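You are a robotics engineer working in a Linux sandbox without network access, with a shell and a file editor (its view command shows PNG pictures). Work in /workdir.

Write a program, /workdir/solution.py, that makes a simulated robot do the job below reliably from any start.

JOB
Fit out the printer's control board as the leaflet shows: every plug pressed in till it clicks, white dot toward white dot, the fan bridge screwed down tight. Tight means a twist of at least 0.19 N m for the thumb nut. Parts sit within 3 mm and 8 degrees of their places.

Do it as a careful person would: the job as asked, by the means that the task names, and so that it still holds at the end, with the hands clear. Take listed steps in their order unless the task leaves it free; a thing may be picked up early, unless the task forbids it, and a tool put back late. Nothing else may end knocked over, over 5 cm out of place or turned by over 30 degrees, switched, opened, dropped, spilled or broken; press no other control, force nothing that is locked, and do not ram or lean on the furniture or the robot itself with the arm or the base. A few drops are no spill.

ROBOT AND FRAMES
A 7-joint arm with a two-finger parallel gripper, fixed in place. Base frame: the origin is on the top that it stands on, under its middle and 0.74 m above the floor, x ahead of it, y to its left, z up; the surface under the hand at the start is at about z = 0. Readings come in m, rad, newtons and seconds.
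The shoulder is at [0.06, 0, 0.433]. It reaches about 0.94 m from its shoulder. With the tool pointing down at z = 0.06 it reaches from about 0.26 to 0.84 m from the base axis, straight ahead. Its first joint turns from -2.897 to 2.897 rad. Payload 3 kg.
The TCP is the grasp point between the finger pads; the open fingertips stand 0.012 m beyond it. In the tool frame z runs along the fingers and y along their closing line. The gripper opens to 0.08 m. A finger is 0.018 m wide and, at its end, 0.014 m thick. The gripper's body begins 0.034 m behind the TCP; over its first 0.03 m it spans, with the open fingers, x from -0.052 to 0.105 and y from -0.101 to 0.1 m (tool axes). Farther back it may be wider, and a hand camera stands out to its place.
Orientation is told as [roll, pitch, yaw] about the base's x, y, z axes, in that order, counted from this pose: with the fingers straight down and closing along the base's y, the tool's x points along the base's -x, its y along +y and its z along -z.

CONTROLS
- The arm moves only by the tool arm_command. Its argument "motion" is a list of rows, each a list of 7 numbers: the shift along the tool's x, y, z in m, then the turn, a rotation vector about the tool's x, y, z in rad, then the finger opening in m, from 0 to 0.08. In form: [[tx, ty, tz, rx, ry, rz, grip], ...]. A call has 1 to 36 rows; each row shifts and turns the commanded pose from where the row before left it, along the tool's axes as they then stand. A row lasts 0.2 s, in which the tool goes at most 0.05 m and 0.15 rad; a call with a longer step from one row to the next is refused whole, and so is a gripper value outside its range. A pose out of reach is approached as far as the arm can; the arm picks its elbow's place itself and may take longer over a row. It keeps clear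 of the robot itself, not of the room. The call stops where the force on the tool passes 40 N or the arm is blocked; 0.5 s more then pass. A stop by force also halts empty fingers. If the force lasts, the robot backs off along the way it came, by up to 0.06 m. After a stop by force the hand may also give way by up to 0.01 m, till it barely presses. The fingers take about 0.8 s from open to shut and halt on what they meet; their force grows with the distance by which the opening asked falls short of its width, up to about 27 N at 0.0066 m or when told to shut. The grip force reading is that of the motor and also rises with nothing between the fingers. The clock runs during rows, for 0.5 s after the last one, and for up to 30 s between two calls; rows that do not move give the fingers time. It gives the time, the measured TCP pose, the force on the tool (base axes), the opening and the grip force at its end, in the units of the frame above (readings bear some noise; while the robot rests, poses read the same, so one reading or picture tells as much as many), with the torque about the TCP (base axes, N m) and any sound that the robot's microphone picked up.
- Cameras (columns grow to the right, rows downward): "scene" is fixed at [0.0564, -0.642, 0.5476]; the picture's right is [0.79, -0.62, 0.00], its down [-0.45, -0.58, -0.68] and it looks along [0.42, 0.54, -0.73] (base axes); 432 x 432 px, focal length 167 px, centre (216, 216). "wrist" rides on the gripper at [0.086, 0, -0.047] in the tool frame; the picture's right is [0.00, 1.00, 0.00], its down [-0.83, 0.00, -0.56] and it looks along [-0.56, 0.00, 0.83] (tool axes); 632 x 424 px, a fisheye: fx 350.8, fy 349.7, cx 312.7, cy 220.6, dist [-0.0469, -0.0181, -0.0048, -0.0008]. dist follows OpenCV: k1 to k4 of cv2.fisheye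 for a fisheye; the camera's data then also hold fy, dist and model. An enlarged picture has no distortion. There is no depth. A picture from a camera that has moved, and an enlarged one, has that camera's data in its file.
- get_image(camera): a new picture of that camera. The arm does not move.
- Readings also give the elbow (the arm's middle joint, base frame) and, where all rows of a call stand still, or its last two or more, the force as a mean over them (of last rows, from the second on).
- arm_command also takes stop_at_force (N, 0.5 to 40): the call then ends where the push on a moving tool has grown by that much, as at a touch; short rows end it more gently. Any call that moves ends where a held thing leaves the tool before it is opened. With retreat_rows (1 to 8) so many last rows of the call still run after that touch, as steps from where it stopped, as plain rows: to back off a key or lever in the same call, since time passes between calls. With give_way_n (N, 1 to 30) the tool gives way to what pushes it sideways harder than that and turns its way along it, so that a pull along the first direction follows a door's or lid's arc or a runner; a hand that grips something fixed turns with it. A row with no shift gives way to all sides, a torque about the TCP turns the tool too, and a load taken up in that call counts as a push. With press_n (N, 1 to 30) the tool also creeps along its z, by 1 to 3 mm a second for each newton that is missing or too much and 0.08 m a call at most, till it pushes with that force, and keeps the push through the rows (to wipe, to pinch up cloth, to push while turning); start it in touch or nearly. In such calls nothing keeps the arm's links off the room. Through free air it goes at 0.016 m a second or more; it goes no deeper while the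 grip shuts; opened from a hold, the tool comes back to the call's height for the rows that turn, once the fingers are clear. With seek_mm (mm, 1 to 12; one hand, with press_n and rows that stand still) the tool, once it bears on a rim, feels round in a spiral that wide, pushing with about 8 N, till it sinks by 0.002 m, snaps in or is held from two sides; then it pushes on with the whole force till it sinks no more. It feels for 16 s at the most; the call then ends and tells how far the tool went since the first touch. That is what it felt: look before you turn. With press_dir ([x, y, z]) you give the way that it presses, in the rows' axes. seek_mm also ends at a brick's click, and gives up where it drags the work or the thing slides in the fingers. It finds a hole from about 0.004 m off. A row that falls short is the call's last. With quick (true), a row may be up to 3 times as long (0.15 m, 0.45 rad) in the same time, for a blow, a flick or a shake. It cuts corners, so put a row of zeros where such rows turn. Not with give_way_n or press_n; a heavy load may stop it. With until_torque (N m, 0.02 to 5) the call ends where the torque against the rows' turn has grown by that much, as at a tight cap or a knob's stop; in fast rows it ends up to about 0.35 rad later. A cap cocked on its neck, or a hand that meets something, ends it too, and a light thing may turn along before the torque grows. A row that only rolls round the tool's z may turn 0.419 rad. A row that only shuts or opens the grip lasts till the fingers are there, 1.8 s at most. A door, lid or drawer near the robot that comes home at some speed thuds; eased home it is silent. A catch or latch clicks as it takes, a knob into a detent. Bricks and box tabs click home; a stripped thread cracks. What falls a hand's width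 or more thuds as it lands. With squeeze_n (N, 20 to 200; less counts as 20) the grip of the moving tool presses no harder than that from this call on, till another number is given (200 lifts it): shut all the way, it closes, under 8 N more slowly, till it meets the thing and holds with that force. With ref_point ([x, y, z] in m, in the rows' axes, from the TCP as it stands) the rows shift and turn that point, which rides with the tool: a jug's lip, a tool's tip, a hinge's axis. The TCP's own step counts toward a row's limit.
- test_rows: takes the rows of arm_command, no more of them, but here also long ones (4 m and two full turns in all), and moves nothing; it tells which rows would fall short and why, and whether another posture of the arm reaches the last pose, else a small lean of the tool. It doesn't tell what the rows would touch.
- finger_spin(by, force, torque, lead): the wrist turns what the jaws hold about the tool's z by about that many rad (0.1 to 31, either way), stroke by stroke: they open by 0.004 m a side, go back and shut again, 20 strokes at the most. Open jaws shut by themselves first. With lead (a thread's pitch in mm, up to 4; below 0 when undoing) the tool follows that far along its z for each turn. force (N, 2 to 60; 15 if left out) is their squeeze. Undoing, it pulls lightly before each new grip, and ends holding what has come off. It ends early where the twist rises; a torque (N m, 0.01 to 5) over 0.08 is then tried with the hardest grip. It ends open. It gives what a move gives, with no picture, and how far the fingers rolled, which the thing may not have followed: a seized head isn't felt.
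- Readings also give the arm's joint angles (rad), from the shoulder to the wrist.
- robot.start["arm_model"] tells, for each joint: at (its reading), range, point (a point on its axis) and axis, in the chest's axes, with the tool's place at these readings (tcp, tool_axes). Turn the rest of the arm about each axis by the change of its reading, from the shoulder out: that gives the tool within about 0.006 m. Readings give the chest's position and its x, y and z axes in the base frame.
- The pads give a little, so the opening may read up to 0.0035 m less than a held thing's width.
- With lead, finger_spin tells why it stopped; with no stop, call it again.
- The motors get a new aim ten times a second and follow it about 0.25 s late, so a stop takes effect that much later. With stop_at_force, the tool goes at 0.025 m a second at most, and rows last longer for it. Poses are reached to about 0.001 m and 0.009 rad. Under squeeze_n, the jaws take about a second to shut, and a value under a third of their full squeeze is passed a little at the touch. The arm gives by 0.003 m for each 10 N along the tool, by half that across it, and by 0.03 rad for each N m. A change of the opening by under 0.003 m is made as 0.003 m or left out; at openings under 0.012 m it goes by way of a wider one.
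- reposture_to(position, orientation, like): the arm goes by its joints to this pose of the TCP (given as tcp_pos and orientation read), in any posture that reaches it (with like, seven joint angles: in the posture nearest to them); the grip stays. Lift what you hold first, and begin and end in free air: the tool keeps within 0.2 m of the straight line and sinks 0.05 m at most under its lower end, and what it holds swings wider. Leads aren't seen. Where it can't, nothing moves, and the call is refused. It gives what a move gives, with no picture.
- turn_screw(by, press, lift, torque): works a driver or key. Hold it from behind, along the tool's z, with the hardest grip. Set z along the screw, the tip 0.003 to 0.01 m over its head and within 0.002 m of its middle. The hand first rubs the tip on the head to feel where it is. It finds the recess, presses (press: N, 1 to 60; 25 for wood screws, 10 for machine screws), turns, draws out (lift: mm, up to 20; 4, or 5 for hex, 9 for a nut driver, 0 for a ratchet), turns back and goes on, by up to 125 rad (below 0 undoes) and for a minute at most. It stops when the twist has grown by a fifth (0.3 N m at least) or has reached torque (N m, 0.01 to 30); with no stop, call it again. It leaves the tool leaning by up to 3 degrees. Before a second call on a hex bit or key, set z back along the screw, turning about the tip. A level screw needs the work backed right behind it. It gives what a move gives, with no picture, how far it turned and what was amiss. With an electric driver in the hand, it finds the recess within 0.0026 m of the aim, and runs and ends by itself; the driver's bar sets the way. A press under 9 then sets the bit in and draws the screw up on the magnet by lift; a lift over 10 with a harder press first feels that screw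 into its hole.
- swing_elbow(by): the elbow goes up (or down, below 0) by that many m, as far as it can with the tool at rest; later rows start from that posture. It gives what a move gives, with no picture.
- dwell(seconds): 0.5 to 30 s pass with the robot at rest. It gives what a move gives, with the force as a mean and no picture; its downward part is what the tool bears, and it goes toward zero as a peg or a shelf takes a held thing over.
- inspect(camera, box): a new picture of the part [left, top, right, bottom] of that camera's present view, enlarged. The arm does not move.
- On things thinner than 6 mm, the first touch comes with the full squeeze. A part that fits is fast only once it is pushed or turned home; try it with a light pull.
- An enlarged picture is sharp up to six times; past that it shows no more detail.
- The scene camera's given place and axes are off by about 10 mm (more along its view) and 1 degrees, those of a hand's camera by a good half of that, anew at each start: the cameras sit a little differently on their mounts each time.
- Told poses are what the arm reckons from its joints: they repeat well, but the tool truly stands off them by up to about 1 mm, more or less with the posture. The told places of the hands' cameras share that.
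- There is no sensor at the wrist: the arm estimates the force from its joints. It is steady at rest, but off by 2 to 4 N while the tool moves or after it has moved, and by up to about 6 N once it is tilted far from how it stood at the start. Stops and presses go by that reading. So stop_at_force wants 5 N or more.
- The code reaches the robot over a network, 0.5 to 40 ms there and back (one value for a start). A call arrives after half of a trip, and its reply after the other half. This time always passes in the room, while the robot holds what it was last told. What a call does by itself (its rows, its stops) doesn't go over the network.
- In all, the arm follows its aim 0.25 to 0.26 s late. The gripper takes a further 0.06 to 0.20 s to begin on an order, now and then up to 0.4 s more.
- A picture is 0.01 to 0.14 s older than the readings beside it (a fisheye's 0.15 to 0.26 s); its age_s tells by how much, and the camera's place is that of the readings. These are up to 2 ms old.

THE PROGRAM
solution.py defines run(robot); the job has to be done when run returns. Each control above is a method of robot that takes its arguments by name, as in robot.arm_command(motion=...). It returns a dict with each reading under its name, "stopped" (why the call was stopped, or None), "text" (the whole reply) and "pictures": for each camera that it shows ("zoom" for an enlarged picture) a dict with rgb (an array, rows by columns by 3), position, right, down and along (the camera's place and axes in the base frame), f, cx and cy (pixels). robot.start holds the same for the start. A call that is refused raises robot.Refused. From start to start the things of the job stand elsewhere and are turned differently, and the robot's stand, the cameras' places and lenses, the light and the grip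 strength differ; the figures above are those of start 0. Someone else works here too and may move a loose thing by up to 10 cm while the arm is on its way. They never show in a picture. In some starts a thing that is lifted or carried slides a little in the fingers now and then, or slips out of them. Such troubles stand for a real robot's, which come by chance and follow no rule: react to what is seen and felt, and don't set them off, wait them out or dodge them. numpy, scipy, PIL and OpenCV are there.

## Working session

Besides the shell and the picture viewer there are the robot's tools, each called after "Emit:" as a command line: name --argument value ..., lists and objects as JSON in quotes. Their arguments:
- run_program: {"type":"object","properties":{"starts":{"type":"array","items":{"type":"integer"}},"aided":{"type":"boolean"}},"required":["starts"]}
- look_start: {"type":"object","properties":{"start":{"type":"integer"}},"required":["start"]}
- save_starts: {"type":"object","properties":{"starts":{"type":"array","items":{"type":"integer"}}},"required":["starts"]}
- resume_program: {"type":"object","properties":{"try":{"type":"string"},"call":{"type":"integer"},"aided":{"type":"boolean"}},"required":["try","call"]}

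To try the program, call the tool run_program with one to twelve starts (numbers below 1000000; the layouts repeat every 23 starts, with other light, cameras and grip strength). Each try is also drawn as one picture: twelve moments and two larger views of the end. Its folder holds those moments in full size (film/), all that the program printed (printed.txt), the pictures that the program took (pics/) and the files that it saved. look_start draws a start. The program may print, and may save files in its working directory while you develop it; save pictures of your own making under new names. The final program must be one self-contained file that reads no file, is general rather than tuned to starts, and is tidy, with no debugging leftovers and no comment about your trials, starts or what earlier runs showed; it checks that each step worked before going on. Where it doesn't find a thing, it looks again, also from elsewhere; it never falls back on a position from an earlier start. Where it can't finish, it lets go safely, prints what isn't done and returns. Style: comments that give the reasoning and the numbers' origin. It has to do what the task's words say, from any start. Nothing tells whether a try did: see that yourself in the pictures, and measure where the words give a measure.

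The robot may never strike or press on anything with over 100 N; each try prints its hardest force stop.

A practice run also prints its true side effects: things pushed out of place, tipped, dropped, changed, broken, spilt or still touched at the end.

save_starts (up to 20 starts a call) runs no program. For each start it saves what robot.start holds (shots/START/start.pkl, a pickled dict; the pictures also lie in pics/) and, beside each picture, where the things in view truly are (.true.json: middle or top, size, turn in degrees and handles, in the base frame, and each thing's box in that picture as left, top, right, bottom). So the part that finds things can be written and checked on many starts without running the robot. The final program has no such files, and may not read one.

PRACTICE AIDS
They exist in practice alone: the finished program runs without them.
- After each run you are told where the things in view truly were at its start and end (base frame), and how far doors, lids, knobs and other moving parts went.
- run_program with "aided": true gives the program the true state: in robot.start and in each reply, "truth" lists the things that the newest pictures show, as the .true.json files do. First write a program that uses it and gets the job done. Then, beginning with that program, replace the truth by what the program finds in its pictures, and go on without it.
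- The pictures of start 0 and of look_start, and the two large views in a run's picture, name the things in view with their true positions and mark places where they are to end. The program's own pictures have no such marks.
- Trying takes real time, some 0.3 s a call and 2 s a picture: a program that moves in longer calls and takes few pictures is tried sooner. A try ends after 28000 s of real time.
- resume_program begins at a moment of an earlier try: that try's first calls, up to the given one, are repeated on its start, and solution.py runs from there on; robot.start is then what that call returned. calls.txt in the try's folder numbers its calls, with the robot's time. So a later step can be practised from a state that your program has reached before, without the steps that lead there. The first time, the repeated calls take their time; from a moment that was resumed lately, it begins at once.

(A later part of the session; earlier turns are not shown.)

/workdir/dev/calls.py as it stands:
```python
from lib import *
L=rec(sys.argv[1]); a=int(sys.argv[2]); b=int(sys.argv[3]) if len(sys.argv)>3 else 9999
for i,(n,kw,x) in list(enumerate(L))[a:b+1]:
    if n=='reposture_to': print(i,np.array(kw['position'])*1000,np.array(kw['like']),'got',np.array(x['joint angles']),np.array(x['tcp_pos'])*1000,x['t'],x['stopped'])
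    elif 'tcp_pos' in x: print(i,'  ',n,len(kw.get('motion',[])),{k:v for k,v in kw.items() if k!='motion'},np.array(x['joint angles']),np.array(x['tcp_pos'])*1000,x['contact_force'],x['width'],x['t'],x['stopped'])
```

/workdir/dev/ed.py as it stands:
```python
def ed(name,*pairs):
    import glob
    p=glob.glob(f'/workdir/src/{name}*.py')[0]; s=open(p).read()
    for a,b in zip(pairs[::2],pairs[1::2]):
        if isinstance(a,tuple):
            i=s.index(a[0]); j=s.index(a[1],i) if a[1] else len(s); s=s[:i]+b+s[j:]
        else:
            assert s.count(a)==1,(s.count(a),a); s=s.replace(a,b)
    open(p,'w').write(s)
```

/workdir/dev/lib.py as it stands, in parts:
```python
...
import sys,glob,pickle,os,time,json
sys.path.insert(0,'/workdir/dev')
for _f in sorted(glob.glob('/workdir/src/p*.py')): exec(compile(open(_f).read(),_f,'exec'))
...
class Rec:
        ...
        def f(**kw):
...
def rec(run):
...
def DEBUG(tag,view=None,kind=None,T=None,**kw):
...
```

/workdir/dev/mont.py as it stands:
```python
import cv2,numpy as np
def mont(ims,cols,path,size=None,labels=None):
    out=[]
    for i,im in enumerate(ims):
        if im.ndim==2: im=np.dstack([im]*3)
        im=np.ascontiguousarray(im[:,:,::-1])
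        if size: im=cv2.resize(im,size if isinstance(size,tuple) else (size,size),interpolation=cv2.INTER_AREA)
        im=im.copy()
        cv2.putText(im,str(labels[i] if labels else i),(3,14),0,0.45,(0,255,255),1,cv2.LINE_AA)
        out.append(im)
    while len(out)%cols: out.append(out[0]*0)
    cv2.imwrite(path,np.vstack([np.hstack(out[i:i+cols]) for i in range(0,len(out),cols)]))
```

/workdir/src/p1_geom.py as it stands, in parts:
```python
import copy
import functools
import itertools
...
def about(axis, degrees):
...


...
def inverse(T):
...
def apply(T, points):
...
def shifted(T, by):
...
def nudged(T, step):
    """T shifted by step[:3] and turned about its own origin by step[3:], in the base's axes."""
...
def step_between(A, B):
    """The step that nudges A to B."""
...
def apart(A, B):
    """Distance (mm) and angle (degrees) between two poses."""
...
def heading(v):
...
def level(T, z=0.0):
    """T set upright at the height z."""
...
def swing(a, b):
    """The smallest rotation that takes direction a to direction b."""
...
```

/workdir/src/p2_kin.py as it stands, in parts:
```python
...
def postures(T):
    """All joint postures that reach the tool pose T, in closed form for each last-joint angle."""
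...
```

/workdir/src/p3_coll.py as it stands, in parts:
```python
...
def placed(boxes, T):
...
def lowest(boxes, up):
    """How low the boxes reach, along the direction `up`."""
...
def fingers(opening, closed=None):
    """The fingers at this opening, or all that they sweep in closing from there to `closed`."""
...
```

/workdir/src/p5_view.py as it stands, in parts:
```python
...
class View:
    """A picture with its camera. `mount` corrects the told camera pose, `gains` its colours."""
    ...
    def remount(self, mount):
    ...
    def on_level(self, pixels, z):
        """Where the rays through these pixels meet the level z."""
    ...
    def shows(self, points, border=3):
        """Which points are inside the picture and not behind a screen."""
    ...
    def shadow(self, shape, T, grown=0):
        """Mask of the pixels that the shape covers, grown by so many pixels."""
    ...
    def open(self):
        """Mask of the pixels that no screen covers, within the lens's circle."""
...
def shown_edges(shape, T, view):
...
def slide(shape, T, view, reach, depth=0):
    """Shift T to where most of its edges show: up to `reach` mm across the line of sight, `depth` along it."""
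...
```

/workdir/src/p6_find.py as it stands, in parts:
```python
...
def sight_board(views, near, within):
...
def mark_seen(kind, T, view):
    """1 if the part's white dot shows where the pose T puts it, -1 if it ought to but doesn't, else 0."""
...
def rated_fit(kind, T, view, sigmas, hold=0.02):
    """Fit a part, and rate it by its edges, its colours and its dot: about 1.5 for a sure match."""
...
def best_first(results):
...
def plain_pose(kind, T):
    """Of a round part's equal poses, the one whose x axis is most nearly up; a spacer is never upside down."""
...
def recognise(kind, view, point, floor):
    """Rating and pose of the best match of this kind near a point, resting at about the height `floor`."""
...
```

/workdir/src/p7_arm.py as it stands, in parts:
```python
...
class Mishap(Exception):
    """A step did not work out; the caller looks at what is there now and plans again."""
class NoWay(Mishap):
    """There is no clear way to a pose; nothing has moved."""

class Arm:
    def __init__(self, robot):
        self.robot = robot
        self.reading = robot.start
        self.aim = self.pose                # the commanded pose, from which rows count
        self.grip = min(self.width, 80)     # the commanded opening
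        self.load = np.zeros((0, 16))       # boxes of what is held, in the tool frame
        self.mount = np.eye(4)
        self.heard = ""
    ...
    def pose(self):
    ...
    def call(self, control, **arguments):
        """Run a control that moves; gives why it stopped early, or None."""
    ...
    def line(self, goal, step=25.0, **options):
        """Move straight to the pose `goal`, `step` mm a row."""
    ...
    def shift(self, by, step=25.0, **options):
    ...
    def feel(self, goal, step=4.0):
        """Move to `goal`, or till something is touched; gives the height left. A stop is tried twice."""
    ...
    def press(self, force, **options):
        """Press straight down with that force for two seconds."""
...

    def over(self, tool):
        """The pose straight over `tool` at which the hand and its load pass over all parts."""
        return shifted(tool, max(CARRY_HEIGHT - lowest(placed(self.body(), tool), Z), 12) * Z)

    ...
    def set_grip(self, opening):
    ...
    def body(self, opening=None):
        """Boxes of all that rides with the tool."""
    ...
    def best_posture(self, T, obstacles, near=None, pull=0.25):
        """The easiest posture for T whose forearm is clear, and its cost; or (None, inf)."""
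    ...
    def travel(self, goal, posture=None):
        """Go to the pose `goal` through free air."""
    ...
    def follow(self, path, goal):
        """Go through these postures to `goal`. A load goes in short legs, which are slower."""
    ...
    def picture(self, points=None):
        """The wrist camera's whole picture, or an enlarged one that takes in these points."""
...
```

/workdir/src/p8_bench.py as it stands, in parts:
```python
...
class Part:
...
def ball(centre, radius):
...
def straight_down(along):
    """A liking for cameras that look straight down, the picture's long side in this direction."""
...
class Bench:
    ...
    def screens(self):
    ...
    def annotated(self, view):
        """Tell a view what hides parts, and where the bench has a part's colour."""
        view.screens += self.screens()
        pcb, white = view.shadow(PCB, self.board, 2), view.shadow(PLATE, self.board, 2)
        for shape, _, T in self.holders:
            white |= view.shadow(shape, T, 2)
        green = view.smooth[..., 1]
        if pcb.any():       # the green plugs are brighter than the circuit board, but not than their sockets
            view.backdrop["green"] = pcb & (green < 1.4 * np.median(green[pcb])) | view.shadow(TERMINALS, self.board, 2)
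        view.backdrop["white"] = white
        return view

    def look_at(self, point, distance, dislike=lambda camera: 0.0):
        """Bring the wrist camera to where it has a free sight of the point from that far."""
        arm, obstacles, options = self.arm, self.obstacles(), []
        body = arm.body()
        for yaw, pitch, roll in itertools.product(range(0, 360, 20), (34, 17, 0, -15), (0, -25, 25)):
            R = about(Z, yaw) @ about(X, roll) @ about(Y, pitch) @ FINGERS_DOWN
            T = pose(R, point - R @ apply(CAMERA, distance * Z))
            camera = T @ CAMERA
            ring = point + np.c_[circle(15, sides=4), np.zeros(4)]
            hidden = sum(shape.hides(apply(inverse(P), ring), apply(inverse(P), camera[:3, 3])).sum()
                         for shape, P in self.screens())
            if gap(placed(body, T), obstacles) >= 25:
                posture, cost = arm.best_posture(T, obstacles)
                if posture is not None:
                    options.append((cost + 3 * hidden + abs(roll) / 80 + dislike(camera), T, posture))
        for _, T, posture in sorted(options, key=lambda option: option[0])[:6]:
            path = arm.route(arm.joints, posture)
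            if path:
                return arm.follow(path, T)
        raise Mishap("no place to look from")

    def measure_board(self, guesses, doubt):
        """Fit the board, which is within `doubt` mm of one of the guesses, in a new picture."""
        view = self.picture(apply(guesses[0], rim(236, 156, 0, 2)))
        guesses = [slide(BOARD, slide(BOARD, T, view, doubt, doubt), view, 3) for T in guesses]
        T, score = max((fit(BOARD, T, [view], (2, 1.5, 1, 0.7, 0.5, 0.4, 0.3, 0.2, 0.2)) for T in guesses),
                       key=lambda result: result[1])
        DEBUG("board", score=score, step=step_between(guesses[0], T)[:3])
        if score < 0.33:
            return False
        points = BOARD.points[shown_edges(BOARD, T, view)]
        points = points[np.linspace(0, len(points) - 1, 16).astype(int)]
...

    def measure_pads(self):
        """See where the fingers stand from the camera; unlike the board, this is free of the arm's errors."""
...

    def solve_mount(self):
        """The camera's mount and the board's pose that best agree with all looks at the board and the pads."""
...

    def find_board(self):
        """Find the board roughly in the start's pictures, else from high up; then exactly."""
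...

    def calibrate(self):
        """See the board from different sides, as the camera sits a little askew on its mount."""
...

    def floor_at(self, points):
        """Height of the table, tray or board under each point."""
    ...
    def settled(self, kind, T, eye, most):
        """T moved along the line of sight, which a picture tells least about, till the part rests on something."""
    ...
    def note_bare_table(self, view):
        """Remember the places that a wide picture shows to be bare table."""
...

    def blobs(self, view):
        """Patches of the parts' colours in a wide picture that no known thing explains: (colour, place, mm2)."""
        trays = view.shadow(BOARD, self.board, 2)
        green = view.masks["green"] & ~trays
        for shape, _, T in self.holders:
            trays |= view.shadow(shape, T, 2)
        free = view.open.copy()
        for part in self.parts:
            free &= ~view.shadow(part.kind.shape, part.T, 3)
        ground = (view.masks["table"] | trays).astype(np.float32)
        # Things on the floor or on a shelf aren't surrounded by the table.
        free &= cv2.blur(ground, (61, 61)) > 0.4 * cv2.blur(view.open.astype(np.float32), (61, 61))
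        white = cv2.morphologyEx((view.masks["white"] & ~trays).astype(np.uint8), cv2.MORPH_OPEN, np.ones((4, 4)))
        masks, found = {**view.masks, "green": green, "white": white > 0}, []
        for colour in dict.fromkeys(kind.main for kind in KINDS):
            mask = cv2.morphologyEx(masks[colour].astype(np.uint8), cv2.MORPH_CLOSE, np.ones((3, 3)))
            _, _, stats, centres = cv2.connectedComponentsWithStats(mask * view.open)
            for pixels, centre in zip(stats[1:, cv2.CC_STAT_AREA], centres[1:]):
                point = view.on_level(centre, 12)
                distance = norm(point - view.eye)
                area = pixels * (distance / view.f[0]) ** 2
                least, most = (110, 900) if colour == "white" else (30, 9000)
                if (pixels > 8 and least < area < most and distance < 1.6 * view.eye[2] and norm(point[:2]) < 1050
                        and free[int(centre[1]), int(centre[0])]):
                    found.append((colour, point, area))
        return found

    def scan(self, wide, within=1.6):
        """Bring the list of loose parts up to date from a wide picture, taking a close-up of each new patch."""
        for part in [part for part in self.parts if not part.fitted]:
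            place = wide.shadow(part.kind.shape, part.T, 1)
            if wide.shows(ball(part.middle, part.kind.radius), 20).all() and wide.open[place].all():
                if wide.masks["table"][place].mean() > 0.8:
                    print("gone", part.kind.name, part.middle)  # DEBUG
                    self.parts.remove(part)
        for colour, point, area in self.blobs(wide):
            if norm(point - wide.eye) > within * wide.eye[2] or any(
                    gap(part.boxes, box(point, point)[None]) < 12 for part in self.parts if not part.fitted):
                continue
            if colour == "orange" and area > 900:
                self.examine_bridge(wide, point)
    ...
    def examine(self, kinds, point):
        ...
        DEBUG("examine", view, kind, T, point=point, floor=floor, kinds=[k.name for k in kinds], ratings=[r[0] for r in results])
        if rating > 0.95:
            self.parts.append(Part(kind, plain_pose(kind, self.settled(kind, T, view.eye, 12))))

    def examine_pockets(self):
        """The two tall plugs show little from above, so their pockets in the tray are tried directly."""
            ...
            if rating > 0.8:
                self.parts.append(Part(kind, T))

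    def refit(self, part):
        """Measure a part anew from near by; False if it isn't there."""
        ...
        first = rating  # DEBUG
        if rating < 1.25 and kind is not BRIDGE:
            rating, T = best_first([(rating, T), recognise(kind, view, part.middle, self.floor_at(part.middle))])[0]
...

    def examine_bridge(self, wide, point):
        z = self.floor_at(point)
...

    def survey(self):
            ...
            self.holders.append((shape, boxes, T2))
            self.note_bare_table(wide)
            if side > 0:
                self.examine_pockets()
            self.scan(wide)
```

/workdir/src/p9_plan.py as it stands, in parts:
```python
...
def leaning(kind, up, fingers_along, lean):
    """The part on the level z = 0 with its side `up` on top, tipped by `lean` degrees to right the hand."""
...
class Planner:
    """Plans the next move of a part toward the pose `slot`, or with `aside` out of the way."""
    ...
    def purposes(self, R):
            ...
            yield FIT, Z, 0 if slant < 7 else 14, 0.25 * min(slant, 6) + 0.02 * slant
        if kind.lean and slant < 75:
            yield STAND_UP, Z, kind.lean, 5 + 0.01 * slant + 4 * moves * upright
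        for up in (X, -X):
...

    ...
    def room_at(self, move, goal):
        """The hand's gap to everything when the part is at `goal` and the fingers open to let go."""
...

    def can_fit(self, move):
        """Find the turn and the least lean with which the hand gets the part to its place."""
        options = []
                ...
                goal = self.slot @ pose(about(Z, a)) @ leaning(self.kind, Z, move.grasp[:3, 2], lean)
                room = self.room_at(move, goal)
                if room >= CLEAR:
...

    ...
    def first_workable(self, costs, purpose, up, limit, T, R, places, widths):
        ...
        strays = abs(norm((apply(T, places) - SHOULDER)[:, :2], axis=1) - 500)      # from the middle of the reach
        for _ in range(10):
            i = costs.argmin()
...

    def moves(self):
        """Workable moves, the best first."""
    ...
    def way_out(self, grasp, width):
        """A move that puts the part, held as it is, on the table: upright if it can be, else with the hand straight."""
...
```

View /workdir/pics/a.png

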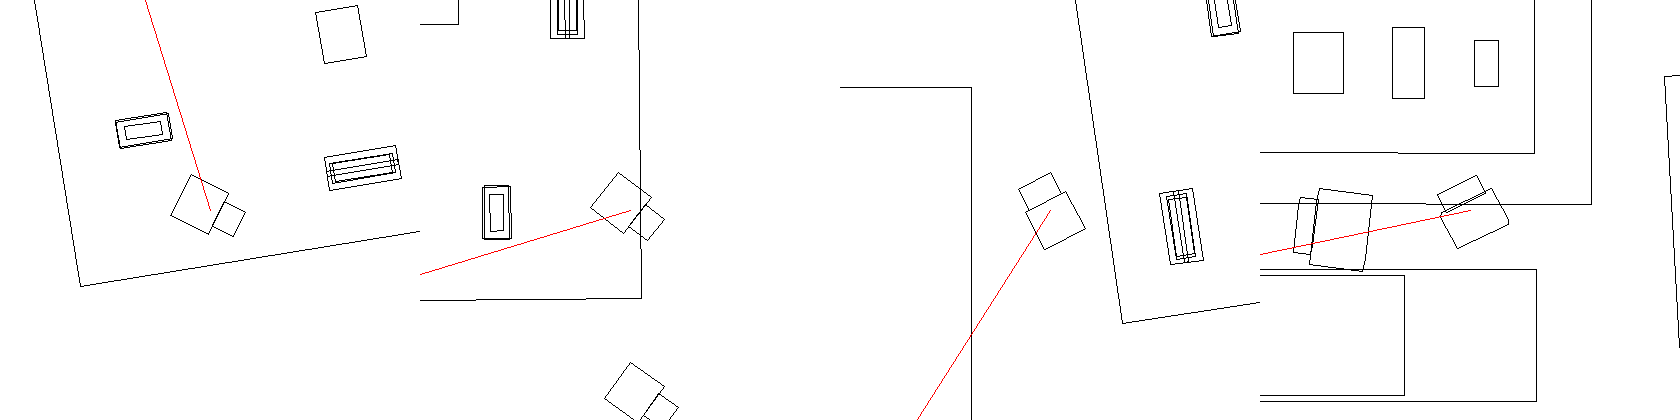

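```bash
cd /workdir/dev; cat > /tmp/e2.py <<'E'
import sys; sys.path.insert(0,'/workdir/dev')
from ed import ed
ed('p9','''        if kind.lean and slant < 75:
''','''        if slant < 75 and (kind.lean or upright and self.aside):
''','for _ in range(10):','for _ in range(16):')
ed('p8',
('    def measure_board(','    def measure_pads('),
'''    def match_board(self, guesses, doubt):
        """Fit the board, which is within `doubt` mm of one of the guesses, in a new picture: (pose or None, picture)."""
        view = self.picture(apply(guesses[0], rim(236, 156, 0, 2)))
        view.screens += [(part.kind.shape, guesses[0] @ inverse(self.board) @ part.T) for part in self.parts if part.fitted]
        guesses = [slide(BOARD, slide(BOARD, T, view, doubt, doubt), view, 3) for T in guesses]
        T, score = max((fit(BOARD, T, [view], (2, 1.5, 1, 0.7, 0.5, 0.4, 0.3, 0.2, 0.2)) for T in guesses),
                       key=lambda result: result[1])
        DEBUG("board", view, _board=T, score=score, step=step_between(guesses[0], T)[:3])
        return T if score > 0.33 else None, view

    def measure_board(self, guesses, doubt):
        """Add a look at the board to those that fix the camera's mount; False if it doesn't show."""
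        T, view = self.match_board(guesses, doubt)
        if T is None:
            return False
        points = BOARD.points[shown_edges(BOARD, T, view)]
        points = points[np.linspace(0, len(points) - 1, 16).astype(int)]
        self.board_looks.append((view.told, points, apply(inverse(view.T) @ T, points)))
        self.board = T
        self.solve_mount()
        return True

    def check_board(self):
        """Look for the board anew, in case it has been moved; gives a wide picture of it."""
        self.look_at(self.board[:3, 3], 330, straight_down(self.board[:3, 0]))
        wide = self.picture()
        T = level(sight_board([wide], self.board[:3, 3], 130)[0], BOARD_TOP)
        T = T if T[:3, 0] @ self.board[:3, 0] > 0 else T @ pose(about(Z, 180))
        T = self.match_board([T, self.board], 8)[0]
        if T is not None and (norm(step_between(self.board, T)[:2]) > 1.5 or apart(level(T), self.board)[1] > 0.7):
            for part in self.parts:
                part.T = level(T, BOARD_TOP) @ inverse(self.board) @ part.T if part.fitted else part.T
            self.board = level(T, BOARD_TOP)
        return self.annotated(wide)

''',
('    def find_board(','    def calibrate('),
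'''    def first_sights(self):
        """Wide pictures that may show the board: those of the start, then others with the hand turned round."""
        yield [View(picture) for picture in self.arm.robot.start["pictures"].values()]
        ahead = self.arm.aim
        for a in (-70, -140, 70, 140):
            self.arm.line(ahead @ pose(about(Z, a)))
            yield [self.picture()]

    def find_board(self):
        """Find the board roughly, then exactly from straight above; gives the wide picture from there."""
        for views in self.first_sights():
            rough = [sight_board([view], np.array([300, 0]), np.array([500, 700]))[::-1] for view in views]
            for T in [T for score, T in best_first(rough) if score > 0.4]:
                with contextlib.suppress(Mishap):
                    self.look_at(T[:3, 3], 440, straight_down(T[:3, 0]))
                    view = self.picture()
                    T, score = sight_board([view], T[:3, 3], 250)
                    T = level(T, BOARD_TOP)
                    if score > 0.4 and self.measure_board([T, T @ pose(about(Z, 180))], 21):
                        view.remount(self.arm.mount)
                        return view
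        raise Mishap("the board is nowhere to be seen")

''',
('    def blobs(','    def examine_pockets('),
'''    def blobs(self, view):
        """Patches of the parts' colours in a wide picture that no known thing explains: (colour, place, mm2)."""
        trays, free = view.backdrop["white"], view.open.copy()
        for part in self.parts:
            free &= ~view.shadow(part.kind.shape, part.T, 3)
        ground = (view.masks["table"] | trays).astype(np.float32)
        # Things on the floor or on a shelf aren't surrounded by the table.
        on_table = cv2.blur(ground * free, (61, 61)) > 0.4 * cv2.blur(free.astype(np.float32), (61, 61))
        masks, found = dict(view.masks), []
        for colour, bench, least in (("green", view.backdrop.get("green", trays), 3),
                                     ("white", trays & ~view.shadow(PCB, self.board), 4)):
            masks[colour] = cv2.morphologyEx((masks[colour] & ~bench).astype(np.uint8), cv2.MORPH_OPEN, np.ones((least, least)))
        for colour in dict.fromkeys(kind.main for kind in KINDS):
            mask = cv2.morphologyEx(masks[colour].astype(np.uint8), cv2.MORPH_CLOSE, np.ones((3, 3)))
            _, _, stats, centres = cv2.connectedComponentsWithStats(mask * free)
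            for pixels, centre in zip(stats[1:, cv2.CC_STAT_AREA], centres[1:]):
                point = view.on_level(centre, 12)
                point = view.on_level(centre, 9 + self.floor_at(point))
                distance = norm(point - view.eye)
                area = pixels * (distance / view.f[0]) ** 2
                least, most = (110, 900) if colour == "white" else (30, 9000)
                if (pixels > 8 and least < area < most and distance < 1.6 * view.eye[2] and norm(point[:2]) < 1050
                        and on_table[int(centre[1]), int(centre[0])]):
                    found.append((colour, point, area))
        return found

    def loose(self, kind=None):
        return [part for part in self.parts if not part.fitted and kind in (None, part.kind)]

    def scan(self, wide, only=None):
        """Bring the list of loose parts up to date from a wide picture, with a close-up of each new patch (of one colour)."""
        self.note_bare_table(wide)
        for part in self.loose():
            place = wide.shadow(part.kind.shape, part.T, 1)
            if wide.shows(ball(part.middle, part.kind.radius), 20).all() and wide.open[place].all():
                if wide.masks["table"][place].mean() > 0.8:
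                    print("gone", part.kind.name, part.middle)  # DEBUG
                    self.parts.remove(part)
        DEBUG("scan", wide, blobs=[f"{c} {p[:2].round()} {a:.0f}" for c, p, a in self.blobs(wide)])
        known = len(self.parts)
        for colour, point, area in self.blobs(wide):
            if only not in (None, colour) or any(gap(part.boxes, box(point, point)[None]) < 8 for part in self.parts[known:]):
                continue
            if not (colour == "orange" and area > 800 and self.examine_bridge(wide, point)):
                self.examine(colour, point)

    def identify(self, colour, view, point):
        """The best match among the small parts of a colour: (rating, pose, kind)."""
        return best_first((*recognise(kind, view, point, self.floor_at(point)), kind)
                          for kind in KINDS if kind.main == colour and kind is not BRIDGE)[0]

    def add(self, part):
        """List a part, unless a surer one takes up its place; gives whether it was listed."""
        rivals = [other for other in self.parts if gap(part.boxes, other.boxes) < -4]
        if any(other.fitted or other.rating > part.rating for other in rivals):
            return False
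        self.parts = [other for other in self.parts if other not in rivals] + [part]
        return True

    def examine(self, colour, point):
        view = self.picture(ball(point, 36))
        rating, T, kind = self.identify(colour, view, point)
        DEBUG("examine", view, kind, T, ratings=[rating])
        if rating > (1.15 if self.floor_at(point) == BOARD_TOP else 0.95):      # the board is full of edges
            self.add(Part(kind, plain_pose(kind, self.settled(kind, T, view.eye, 12)), rating))

    def search(self, kind):
        """Look over the table from one place after another till a loose part of this kind is known."""
        for distance, along in ((330, X), (230, Y)):
            for x, y in ((0, -10), (-280, 60), (-280, -200), (0, -230), (280, -200), (280, 60), (0, 120)):
                if self.loose(kind):
                    return
                with contextlib.suppress(Mishap):
                    self.look_at(apply(self.board, (x, y, 0)), distance, straight_down(self.board[:3, :3] @ along))
                    self.scan(self.picture(), kind.main)
            if not self.loose(kind):    # it may have been taken for another part of its colour
                self.parts = [part for part in self.parts if part.fitted or part.kind.main != kind.main]

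''',
'self.parts.append(Part(kind, T))','self.add(Part(kind, T, 2))',
('        if rating < 1.25 and kind','    def examine_bridge('),
'''        if rating < 1.35 and kind is not BRIDGE:
            rating, T, kind = best_first([(rating + 0.02, T, kind), self.identify(kind.main, view, part.middle)])[0]
        DEBUG("refit", view, kind, T, ratings=[first, rating], dot=mark_seen(kind, T, view), change=step_between(part.T, T) * [1, 1, 1, 57, 57, 57], settle=(self.settled(kind, T, view.eye, 4) - T)[2, 3])
        self.parts.remove(part)
        same = kind is part.kind
        part.kind, part.rating, part.T = kind, rating + 1, plain_pose(kind, self.settled(kind, T, view.eye, 1.5))
        return rating > 0.95 and self.add(part) and same

''',
'''        if rating > 0.95:
            self.parts.append(Part(BRIDGE, T))
''','''        return rating > 1.1 and self.add(Part(BRIDGE, T, rating))
''',
'''            self.note_bare_table(wide)
            if side > 0:
                self.examine_pockets()
            self.scan(wide)''','''            if side > 0:
                self.examine_pockets()
            self.scan(self.annotated(wide))''',
'''                return arm.follow(path, T)
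        raise Mishap("no place to look from")''','''                with contextlib.suppress(Mishap):
                    return arm.follow(path, T)
        raise NoWay("there is no place to look from")''',
'view.screens += self.screens()','view.screens = view.screens[:1] + self.screens()')
ed('p1','import copy\n','import contextlib\nimport copy\n')
E
python /tmp/e2.py
cat > ../src/pa_job.py <<'E'
# ----------------------------------------------------------------------------------------------
# The job
# ----------------------------------------------------------------------------------------------

# The leaflet's steps: a part, its place on the board, and how deep it goes in or on. A nut's
# place is on the tip of its thread.
BRIDGE_SEAT = SEAT + SPACER.height
STEPS = [*[(kind, (x, y, SEAT), h - SEAT) for kind, x, y, _, _, h in SOCKETS],
         *[(SPACER, (x, y, SEAT), POST_TOP - SEAT) for x, y in POSTS],
         (BRIDGE, (0, 35, BRIDGE_SEAT), POST_TOP - BRIDGE_SEAT),
         *[(NUT, (x, y, POST_TOP - 0.5), 0.5) for x, y in POSTS]]
TIGHT = 0.26        # N m: the 0.19 that is asked for, and the reading's noise
WIDE = 60           # an opening through which the camera sees what is under the hand


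class Job:
    def __init__(self, robot):
        self.arm = Arm(robot)
        self.bench = Bench(self.arm)
        self.part = None            # the part that is being worked on
        self.in_hand = None         # its pose in the tool frame, while it is held
        self.done = 0               # steps

    # Taking a part and setting it down

    def hover(self, tool, posture):
        """Bring the hand over a pose, in a posture from which it can go down to it."""
        goal = self.arm.over(tool)
        options = postures(goal)
        if not len(options):
            raise NoWay("that is out of reach")
        self.arm.travel(goal, options[norm(options - posture, axis=1).argmin()])

    def rise(self):
        self.arm.line(self.arm.over(self.arm.aim), 12)

    def planners(self, kind, slot):
        """What may be moved next: strays on the board, then a part of this kind, else what may be in its way."""
        bench = self.bench
        wanted = sorted(bench.loose(kind), key=lambda part: (part is not self.part, norm(part.middle - slot[:3, 3])))
        for part in bench.loose():
            if part is not wanted[0] and bench.floor_at(part.middle) == BOARD_TOP:
                yield Planner(bench, part, slot, aside=True)
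        yield from (Planner(bench, part, slot) for part in wanted if part.moves < 4)

        def nearness(part):
            return min(gap(part.boxes, box(point, point)[None], 500) for point in (wanted[0].middle, slot[:3, 3]))

        for part in sorted(bench.loose(), key=lambda part: nearness(part) - part.kind.height):
            if part is not wanted[0] and nearness(part) < 110:
                wanted[0].moves = 0
                yield Planner(bench, part, slot, aside=True)
        yield from (Planner(bench, part, slot) for part in wanted if part.moves >= 4)

    def approach(self, planner):
        """Bring the open hand over the part and settle on a move from a close-up of it; None if there is none."""
        arm, part = self.arm, planner.part
        for looks in range(4):
            for move in itertools.islice(planner.moves(), 8):
                distance, angle = apart(arm.pose, arm.over(move.tool))
                DEBUG("plan", kind=part.kind, purpose=move.purpose + "*" * planner.aside, cost=move.cost, lean=move.lean, width=move.width, opening=move.opening, tcp=move.grasp[:3, 3], up=move.tool[2, :3], d=[distance, angle])
                arm.set_grip(WIDE)
                if looks and distance < 25 and angle < 20 and abs(arm.joints - move.posture).max() < 0.6:
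                    return move
                with contextlib.suppress(NoWay):
                    self.hover(move.tool, move.posture)
                    break
            else:
                return None
            if looks == 3:
                return move
            self.part = part
            if not self.bench.refit(part):
                raise Mishap(f"the {part.kind.name} isn't where it was")

    def take(self, move):
        arm, kind = self.arm, self.part.kind
        arm.grip = move.opening
        self.bench.failed_grips.append(move.tool)       # till it has worked
        if arm.line(arm.over(move.tool)) or arm.feel(move.tool) > 2.5:
            DEBUG("down", stopped=arm.reading["stopped"], off=step_between(move.tool, arm.pose)[:3], force=arm.force)
            raise Mishap(f"the hand didn't get down to the {kind.name}")
        arm.set_grip(0)
        DEBUG("grip", off=step_between(move.tool, arm.pose)[:3], width=arm.width, want=move.width, force=arm.force, ff=arm.reading["finger_force"])
        if not (1 if move.purpose is SHIFT else max(1, move.width - 4)) < arm.width < move.width + 2:
            arm.set_grip(move.opening)
            raise Mishap(f"the fingers missed the {kind.name}")
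        self.in_hand = inverse(arm.pose) @ move.tool @ inverse(move.grasp)
        self.in_hand[1, 3] = inverse(move.grasp)[1, 3]      # the jaws centre it
        arm.load = placed(kind.boxes, self.in_hand)
        self.rise()
        self.bench.failed_grips.pop()

    def see_held(self, also=np.zeros((0, 3))):
        """Measure how the part sits in the fingers, in a picture that also shows these points; None if it can't be made out."""
        arm, kind = self.arm, self.part.kind
        if arm.width < 0.6:
            raise Mishap(f"the {kind.name} is gone from the fingers")
        tool = arm.pose
        view = self.bench.picture(np.vstack([ball(apply(tool @ self.in_hand, kind.shape.middle), kind.radius + 8), also]))
        results = []
        for a in (0, -12, 12, -25, 25, -45, 45):    # it may have slid, and turned about the closing line
            guess = slide(kind.shape, tool @ pose(about(Y, a)) @ self.in_hand, view, 8 if a else 3)
            rating, T = rated_fit(kind, guess, view, COARSE + FINE)
            results.append((rating - abs(a) / 300, T))
            if rating > (1.0 if kind is SPACER else 1.3):
                break
        rating, T = best_first(results)[0]
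        DEBUG("held", view, kind, T, ratings=[r[0] for r in results], change=step_between(self.in_hand, inverse(tool) @ T) * [1, 1, 1, 57, 57, 57])
        if rating < 0.8:
            return None
        if kind.round:      # its turn about its own axis can't be seen
            T = T @ pose(about(Z, heading((inverse(T) @ tool @ self.in_hand)[:, 0])))
        self.in_hand, self.part.T = inverse(tool) @ T, T
        arm.load = placed(kind.boxes, self.in_hand)
        return view

    def carry(self, move):
        """Bring the held part over its goal; on the way it is no obstacle."""
        if self.part in self.bench.parts:
            self.bench.parts.remove(self.part)
        self.hover(move.goal @ move.grasp, move.goal_posture)

    def set_down(self, move):
        arm, part, kind = self.arm, self.part, self.part.kind
        self.carry(move)
        seen = move.purpose is not SHIFT and self.see_held() is not None
        grasp, hand = inverse(self.in_hand), np.vstack([HAND, fingers(move.width)])
        for lean in range(90):
            goal = leaning(kind, move.up, grasp[:3, 2], lean)
            goal = pose(about(Z, heading(arm.pose[:3, 1]) - heading((goal @ grasp)[:3, 1])), move.goal[:3, 3] * [1, 1, 0]) @ goal
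            spare = lowest(placed(hand, goal @ grasp), Z) - 0.5
            if spare > 0:
                break
        arm.line(arm.over(goal @ grasp))
        # A part whose seat in the fingers isn't known goes down till it touches.
        left = arm.feel(shifted(goal @ grasp, (0 if seen else -min(spare, 10)) * Z), 3)
        DEBUG("set", lean=lean, left=left, off=step_between(goal @ grasp, arm.pose)[:3], force=arm.force)
        if seen and left > 8:
            self.bench.bare[norm(apply(self.bench.board, WORK_AREA) - goal[:3, 3], axis=1) < 90] -= 0.5
            raise Mishap(f"something is in the way of the {kind.name}")
        self.let_go(arm.width + 16)
        part.T = pose(swing(goal[:3, :3] @ move.up, Z) @ goal[:3, :3], goal[:3, 3])
        part.T[2, 3] -= apply(part.T, kind.shape.corners)[:, 2].min()
        part.moves += 1
        self.bench.parts.append(part)

    def let_go(self, opening):
        self.arm.set_grip(min(opening, 80))
        self.arm.load, self.in_hand = np.zeros((0, 16)), None
        self.rise()

    # Fitting a part

    def sight_place(self, view):
        """The board's pose as a picture from beside the held part has it, or None if it doesn't show there."""
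        bench = self.bench
        fitted = [part for part in bench.parts if part.fitted]
        if self.part.kind is NUT:       # the bridge hides the board, and stands for it
            shape, T = next((BRIDGE.shape, part.T) for part in fitted if part.kind is BRIDGE)
        else:
            shape, T = BOARD, bench.board
        view.screens += [(part.kind.shape, part.T) for part in fitted + [self.part] if part.kind.shape is not shape]
        seen, score = fit(shape, slide(shape, T, view, 3), [view], FINE, (T, np.diag([1, 1, 3, 1e5, 1e5, 1e5])))
        DEBUG("place", view, self.part.kind, self.part.T, _board=seen @ inverse(T) @ bench.board, score=score, board=step_between(T, seen) * [1, 1, 1, 57, 57, 57])
        return seen @ inverse(T) @ bench.board if score > 0.36 and apart(seen, T)[0] < 4 else None

    def line_up(self, move, depth):
        """Hold the part squarely over its place, judged from pictures that show both; gives the tool's pose at home."""
        arm, bench = self.arm, self.bench
        place, sighted = inverse(bench.board) @ move.goal, False
        home = move.goal @ inverse(self.in_hand)
        arm.line(arm.over(home))
        for height in (depth + 9, depth + 3):
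            # Each correction goes with a step down, as the joints stick in moves of a millimetre.
            if arm.feel(shifted(home, height * Z)) > 3:
                raise Mishap("something is in the way over the board")
            view = self.see_held(ball(move.goal[:3, 3], 36))
            board = None if view is None else self.sight_place(view)
            sighted |= board is not None
            true_home = (bench.board if board is None else board) @ place @ inverse(self.in_hand)
            DEBUG("lineup", off=step_between(arm.pose, shifted(true_home, height * Z)) * [1, 1, 1, 57, 57, 57], lag=step_between(arm.pose, arm.aim) * [1, 1, 1, 57, 57, 57])
            home = nudged(true_home, 0.5 * step_between(arm.pose, arm.aim) * [1, 1, 0, 1, 1, 1])
        if not sighted and self.part.kind in (SPACER, BRIDGE, NUT):     # no click would tell that these are right
            raise Mishap("the board isn't where it was")
        return home

    def fit_part(self, planner, move, depth):
        arm, part, kind = self.arm, self.part, self.part.kind
        self.carry(move)
        if self.see_held() is None:
            raise Mishap(f"the {kind.name} can't be made out in the fingers")
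        distance, angle = apart(move.grasp, inverse(self.in_hand))
        if distance > 3 or angle > 6:
            move.grasp, move.goal_posture = inverse(self.in_hand), None
            if not planner.can_fit(move, depth / 2):
                raise Mishap(f"the {kind.name} has slid in the fingers")
            self.carry(move)
        home = self.line_up(move, depth)
        arm.heard = ""
        left = arm.feel(shifted(home, -2 * Z), 1.5) - 2
        DEBUG("enter", left=left, off=step_between(home, arm.pose)[:3], force=arm.force, heard=arm.heard)
        part.T = level(move.goal, planner.slot[2, 3])
        if kind is NUT:
            self.screw_down()
        elif kind in (SPACER, BRIDGE):
            self.slip_on(home, left)
        else:
            self.plug_in(move, home, depth, left)
        part.fitted = True
        self.bench.parts.append(part)

    def slip_on(self, home, left):
        """Get a spacer or the bridge all the way down the posts."""
        arm = self.arm
        if left > 2.5:
            arm.press(10, seek_mm=3)
            left = arm.feel(shifted(arm.aim, (home[2, 3] - 2 - arm.aim[2, 3]) * Z), 1.5) - 2
            DEBUG("seek", left=left, off=step_between(home, arm.pose)[:3], force=arm.force)
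        if left > 2.5:
            raise Mishap(f"the {self.part.kind.name} didn't go down the post")
        self.let_go(arm.width + 10)

    def plug_in(self, move, home, depth, left):
        """Press a plug home till it clicks."""
        arm = self.arm
        if move.grasp[2, 2] < -0.95:
            arm.press(28, **({"seek_mm": 3} if left > depth - 1.5 else {}))
        else:
            # A leaning hand is close to the board, so its push is limited by distance. The shift
            # to the side lets the plug come upright as it goes in.
            if left > depth - 0.7:
                arm.press(9, seek_mm=2)
                DEBUG("seek", off=step_between(home, arm.pose)[:3], force=arm.force, heard=arm.heard, stopped=arm.reading["stopped"])
            arm.shift((home[2, 3] - 5 - arm.aim[2, 3]) * Z - 12 * move.goal[:3, 2] * [1, 1, 0], 1, stop_at_force=22)
        DEBUG("press", off=step_between(home, arm.pose)[:3], force=arm.force, heard=arm.heard, stopped=arm.reading["stopped"])
        entered = arm.pose[2, 3] - home[2, 3] < depth - 1.5
        arm.relax()
        if "snap" not in arm.heard and not entered:
            raise Mishap(f"the {self.part.kind.name} didn't go into its socket")
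        self.let_go(arm.width + 8)
        for _ in range(3):
            if "snap" not in arm.heard:
                self.touch_top(self.part.T, 34)
        if "snap" not in arm.heard:
            raise Mishap(f"the {self.part.kind.name} didn't click")

    def touch_top(self, T, force):
        """Press the shut fingertips on top of the part that is to be at T; gives how much higher it stands."""
        arm, obstacles, options = self.arm, self.bench.obstacles(), []
        for a in range(0, 360, 90):
            tool = T @ pose(about(Z, a) @ FINGERS_DOWN, (self.part.kind.height + TIP) * Z)
            posture, cost = arm.best_posture(tool, obstacles)
            if posture is not None and gap(placed(arm.body(0), shifted(tool, 2 * Z)), obstacles) > 0:
                options.append((cost, tool, posture))
        if not options:
            raise Mishap("there is no room to press from above")
        _, tool, posture = min(options, key=lambda option: option[0])
        arm.set_grip(0)
        self.hover(tool, posture)
        arm.feel(shifted(tool, 9 * Z))
        arm.line(shifted(tool, -0.4 * force * Z), 1, stop_at_force=force)
        left = arm.pose[2, 3] - tool[2, 3]
        DEBUG("top", off=step_between(tool, arm.pose)[:3], force=arm.force, heard=arm.heard)
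        self.rise()
        return left

    def screw_down(self):
        """Spin the nut down its thread, and make sure of the twist."""
        arm, part = self.arm, self.part
        part.T[2, 3] = self.bench.board[2, 3] + BRIDGE_SEAT + 4
        # The turning fingertips pass just over the fans, which stand 10 mm over the nut's seat.
        centred = pose(arm.pose[:3, :3], (*arm.pose[:2, 3], part.T[2, 3] + 11.4 + TIP))
        arm.load, self.in_hand = np.zeros((0, 16)), None
        for _ in range(8):
            stopped = arm.call("finger_spin", by=31, lead=0.05, torque=TIGHT)
            DEBUG("spin", stopped=stopped, off=step_between(centred, arm.pose), rolled=arm.reading.get("fingers rolled"), heard=arm.heard, width=arm.width)
            arm.aim, arm.grip = arm.pose, 36
            arm.line(centred)
            if stopped:
                break
        else:
            raise Mishap("the thumb nut turns without end")
        self.rise()
        height = self.touch_top(part.T, TOUCH)
        if abs(height) > 2.5 or not self.twist():
            raise Mishap("the thumb nut isn't tight")

    def twist(self):
        """Tighten the nut with a full, deep grip across the bridge; gives whether it takes the twist."""
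        arm, obstacles = self.arm, self.bench.obstacles()
        tools = [self.part.T @ pose(about(Z, a + 10) @ FINGERS_DOWN, (4.5 + TIP) * Z) for a in (0, 180)]
        (posture, _), tool = min(((arm.best_posture(tool, obstacles), tool) for tool in tools), key=lambda option: option[0][1])
        arm.set_grip(36)
        self.hover(tool, arm.joints if posture is None else posture)
        for _ in range(8):
            arm.feel(tool)
            arm.set_grip(0)
            before = arm.reading["wrist_torque"][2]
            twists = []
            for _ in range(12):
                arm.line(arm.aim @ pose(about(Z, 1.5 if twists and twists[-1] < TIGHT / 2 else 0.6)))
                twists.append(arm.reading["wrist_torque"][2] - before / 2)
                if len(twists) > 2 and min(twists[-3:]) > TIGHT:
                    break
            DEBUG("twist", before=before, twists=twists, width=arm.width, heard=arm.heard)
            arm.set_grip(36)
            if np.median(twists[-5:]) > TIGHT:
                break
        self.rise()
        return np.median(twists[-5:]) > TIGHT

    # The whole

    def recover(self):
        """After a mishap: put down what is still held, and look at what lies there now."""
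        arm, bench, part = self.arm, self.bench, self.part
        where = arm.pose[:3, 3] * [1, 1, 0]
        self.rise()
        if self.in_hand is not None and arm.width > 0.6:
            part.T = arm.pose @ self.in_hand
            self.set_down(Planner(bench, part, part.T).way_out(inverse(self.in_hand), arm.width))
        elif part in bench.parts and not part.fitted:
            bench.parts.remove(part)
        arm.load, self.in_hand = np.zeros((0, 16)), None
        arm.set_grip(WIDE)
        if bench.floor_at(where) == BOARD_TOP:
            bench.scan(bench.check_board())
        else:
            bench.look_at(where, 330, straight_down(X))
            bench.scan(bench.picture())

    def advance(self, kind, place, depth):
        """Make one move toward a step; gives whether the step is done."""
        self.bench.search(kind)
        if not self.bench.loose(kind):
            raise Lost(f"the {kind.name} is nowhere to be seen")
        for planner in self.planners(kind, self.bench.board @ pose(p=place)):
            move = self.approach(planner)
            if move:
                self.take(move)
                if move.purpose is FIT:
                    self.fit_part(planner, move, depth)
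                else:
                    self.set_down(move)
                return move.purpose is FIT
        raise Mishap(f"there is no way to take the {kind.name}")

    def do_step(self, kind, place, depth):
        troubles, recovered = [], 0
        for _ in range(30):
            try:
                if recovered < len(troubles):
                    self.recover()
                    recovered = len(troubles)
                if self.advance(kind, place, depth):
                    return
            except Mishap as mishap:
                DEBUG("MISHAP", text=str(mishap), at=self.arm.pose[:3, 3], t=self.arm.reading["t"])
                troubles.append(mishap)
                if len(troubles) > 10 or sum(isinstance(trouble, Lost) for trouble in troubles) > 1:
                    raise
        raise Mishap(f"the {kind.name} can't be brought to its place")

    def work(self):
        self.bench.survey()
        for step in STEPS:
            self.do_step(*step)
            self.done += 1
            DEBUG("DONE", kind=step[0], t=self.arm.reading["t"])

    def withdraw(self):
        """Lower what is still held till it touches and let it go; lift the hand clear."""
        arm = self.arm
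        if self.in_hand is not None:
            arm.feel(shifted(arm.aim, -arm.aim[2, 3] * Z))
            self.let_go(arm.width + 16)
        self.rise()
        arm.travel(shifted(arm.aim, 80 * Z))


def run(robot):
    job = Job(robot)
    try:
        job.work()
    except Mishap as mishap:
        print(f"Not finished, as {mishap}. Not fitted: " + ", ".join(kind.name for kind, _, _ in STEPS[job.done:]))
    with contextlib.suppress(Mishap):
        job.withdraw()
E
cat > /tmp/e3.py <<'E'
import sys; sys.path.insert(0,'/workdir/dev')
from ed import ed
ed('p7','class Arm:','''class Lost(Mishap):
    """A part can't be found."""


class Arm:''',
'''    def over(self''','''    def relax(self):
        """Take the strain off what is held, so that nothing jumps as the fingers open."""
        if norm(self.force) > TOUCH:
            self.shift(self.force * [0.1, 0.1, 0.25])

    def over(self''')
ed('p9','''    def can_fit(self, move):
        """Find the turn and the least lean with which the hand gets the part to its place."""''','''    def can_fit(self, move, short=0.0):
        """Find the turn and the least lean with which the hand gets the part to its place, or that much short of it."""''',
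'room = self.room_at(move, goal)','room = self.room_at(move, shifted(goal, short * Z))')
E
python /tmp/e3.py; cd /workdir; python dev/calls.py 016_start0 91 95 | cut -c1-420; python - <<'E'
import sys; sys.path.insert(0,'/workdir/dev')
from lib import *
L=rec('016_start0')
for i in (91,92,94,95): print(i,L[i][0],L[i][2]['tcp_pos'],L[i][2]['contact_force'],np.sum(L[i][1]['motion'],0)[:3]*1000,L[i][2]['text'][-300:].split('chest axes')[-1][60:])
E
```

```text
91    arm_command 8 {'stop_at_force': 7.0} [-0.58  0.66  0.    2.52 -0.12 -0.01 -2.83] [ 405.  -214.5   35.9] [-1.8, -0.2, 1.8] 0.0131 103.5 stopped in row 8: the force on the tool changed by as much as was asked; the commanded pose now lies on the row's line, as far along as the tool got
92    arm_command 10 {'press_n': 30, 'press_dir': [0.03199453894628012, -0.003997941513559432, 0.9994800477954872]} [-0.58  0.66  0.    2.52 -0.12 -0.02 -2.83] [ 404.7 -214.8   34.6] [-9.3, 4.7, 32.0] 0.0131 106.0 None
94    arm_command 1 {} [-0.58  0.66  0.    2.52 -0.13 -0.02 -2.82] [ 404.7 -214.9   34.8] [-0.2, -0.5, -0.6] 0.0192 107.9 None
95    arm_command 2 {} [-0.59  0.61  0.01  2.55 -0.13  0.01 -2.82] [ 404.3 -214.5   49.3] [0.0, -1.2, -0.1] 0.0192 108.8 None
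91 arm_command [0.405, -0.2145, 0.0359] [-1.8, -0.2, 1.8] [-0.14  0.33 10.61] d in row 8: the force on the tool changed by as much as was asked; the commanded pose now lies on the row's line, as far along as the tool got
92 arm_command [0.4047, -0.2148, 0.0346] [-9.3, 4.7, 32.0] [0. 0. 0.] , 1.0]]
heard: snap
94 arm_command [0.4047, -0.2149, 0.0348] [-0.2, -0.5, -0.6] [0. 0. 0.] 
95 arm_command [0.4043, -0.2145, 0.0493] [0.0, -1.2, -0.1] [ -0.75   0.07 -24.99] 
```

```bash
cd /workdir; python - <<'E'
import sys; sys.path.insert(0,'/workdir/dev')
from lib import *
for run,idx in (('016_start0',(133,134,136,137,215,216,218,219)),('017_start0',(79,80,82,83,105,106,107))):
  L=rec(run)
  for i in idx: print(i,L[i][0],[k for k in L[i][1] if k!='motion'],np.array(L[i][2]['tcp_pos'])*1000,L[i][2]['contact_force'],np.sum(L[i][1]['motion'],0)[:3]*1000,L[i][2]['width'],L[i][2]['stopped'] and L[i][2]['stopped'][:20],L[i][2]['t'])
E
```

```text
133 arm_command ['stop_at_force'] [ 332.4 -246.9   37.8] [2.1, -2.4, 0.0] [-0.02 -0.16 11.4 ] 0.0142 stopped in row 7: th 154.2
134 arm_command ['press_n', 'press_dir'] [ 332.1 -247.1   33.3] [-4.3, 1.7, 30.3] [0. 0. 0.] 0.0142 None 156.7
136 arm_command [] [ 332.  -247.1   33.2] [-0.6, -1.5, 1.0] [0. 0. 0.] 0.0213 None 158.6
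137 arm_command [] [ 331.4 -246.4   47.8] [-0.8, -0.7, -2.0] [  0.22   0.35 -25.  ] 0.0213 None 159.5
215 arm_command ['stop_at_force'] [ 423.7 -337.7   32.4] [-1.0, -2.5, -0.2] [-0.39 -0.33  9.62] 0.0214 stopped in row 7: th 248.9
216 arm_command ['press_n', 'press_dir'] [ 423.7 -338.3   30.3] [-9.0, 1.8, 28.5] [0. 0. 0.] 0.0214 None 251.4
218 arm_command [] [ 423.7 -338.3   30.2] [-0.9, -2.1, -0.1] [0. 0. 0.] 0.0285 None 253.8
219 arm_command [] [ 423.2 -337.2   43.7] [-0.5, -1.3, -1.0] [  0.52   0.3  -24.99] 0.0285 None 254.7
79 arm_command ['stop_at_force'] [ 396.5 -311.3   34.7] [-3.2, -1.3, 0.9] [5.06 0.29 6.38] 0.0178 stopped in row 6: th 84.1
80 arm_command ['press_n', 'press_dir'] [ 398.  -313.1   26.5] [-8.6, 2.4, 26.9] [ 1.18 -0.   -0.86] 0.0178 None 86.6
82 arm_command [] [ 397.9 -313.1   26.5] [-4.1, -0.1, 0.2] [0. 0. 0.] 0.0269 None 88.0
83 arm_command [] [ 396.  -311.4   42.5] [-3.4, 0.0, 0.7] [-14.53  -0.06 -20.35] 0.0269 None 89.0
105 arm_command ['stop_at_force'] [ 379.4 -188.6   40.4] [0.4, -0.6, 0.6] [-0.1  -0.43 48.91] 0.0154 stopped in row 33: t 125.6
106 arm_command [] [ 379.5 -188.6   40.3] [1.1, -0.7, -0.2] [0. 0. 0.] 0.0243 None 126.5
107 arm_command [] [ 379.  -188.2   65.4] [-0.7, -0.4, 0.2] [  0.05   0.05 -25.  ] 0.0243 None 127.4
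```

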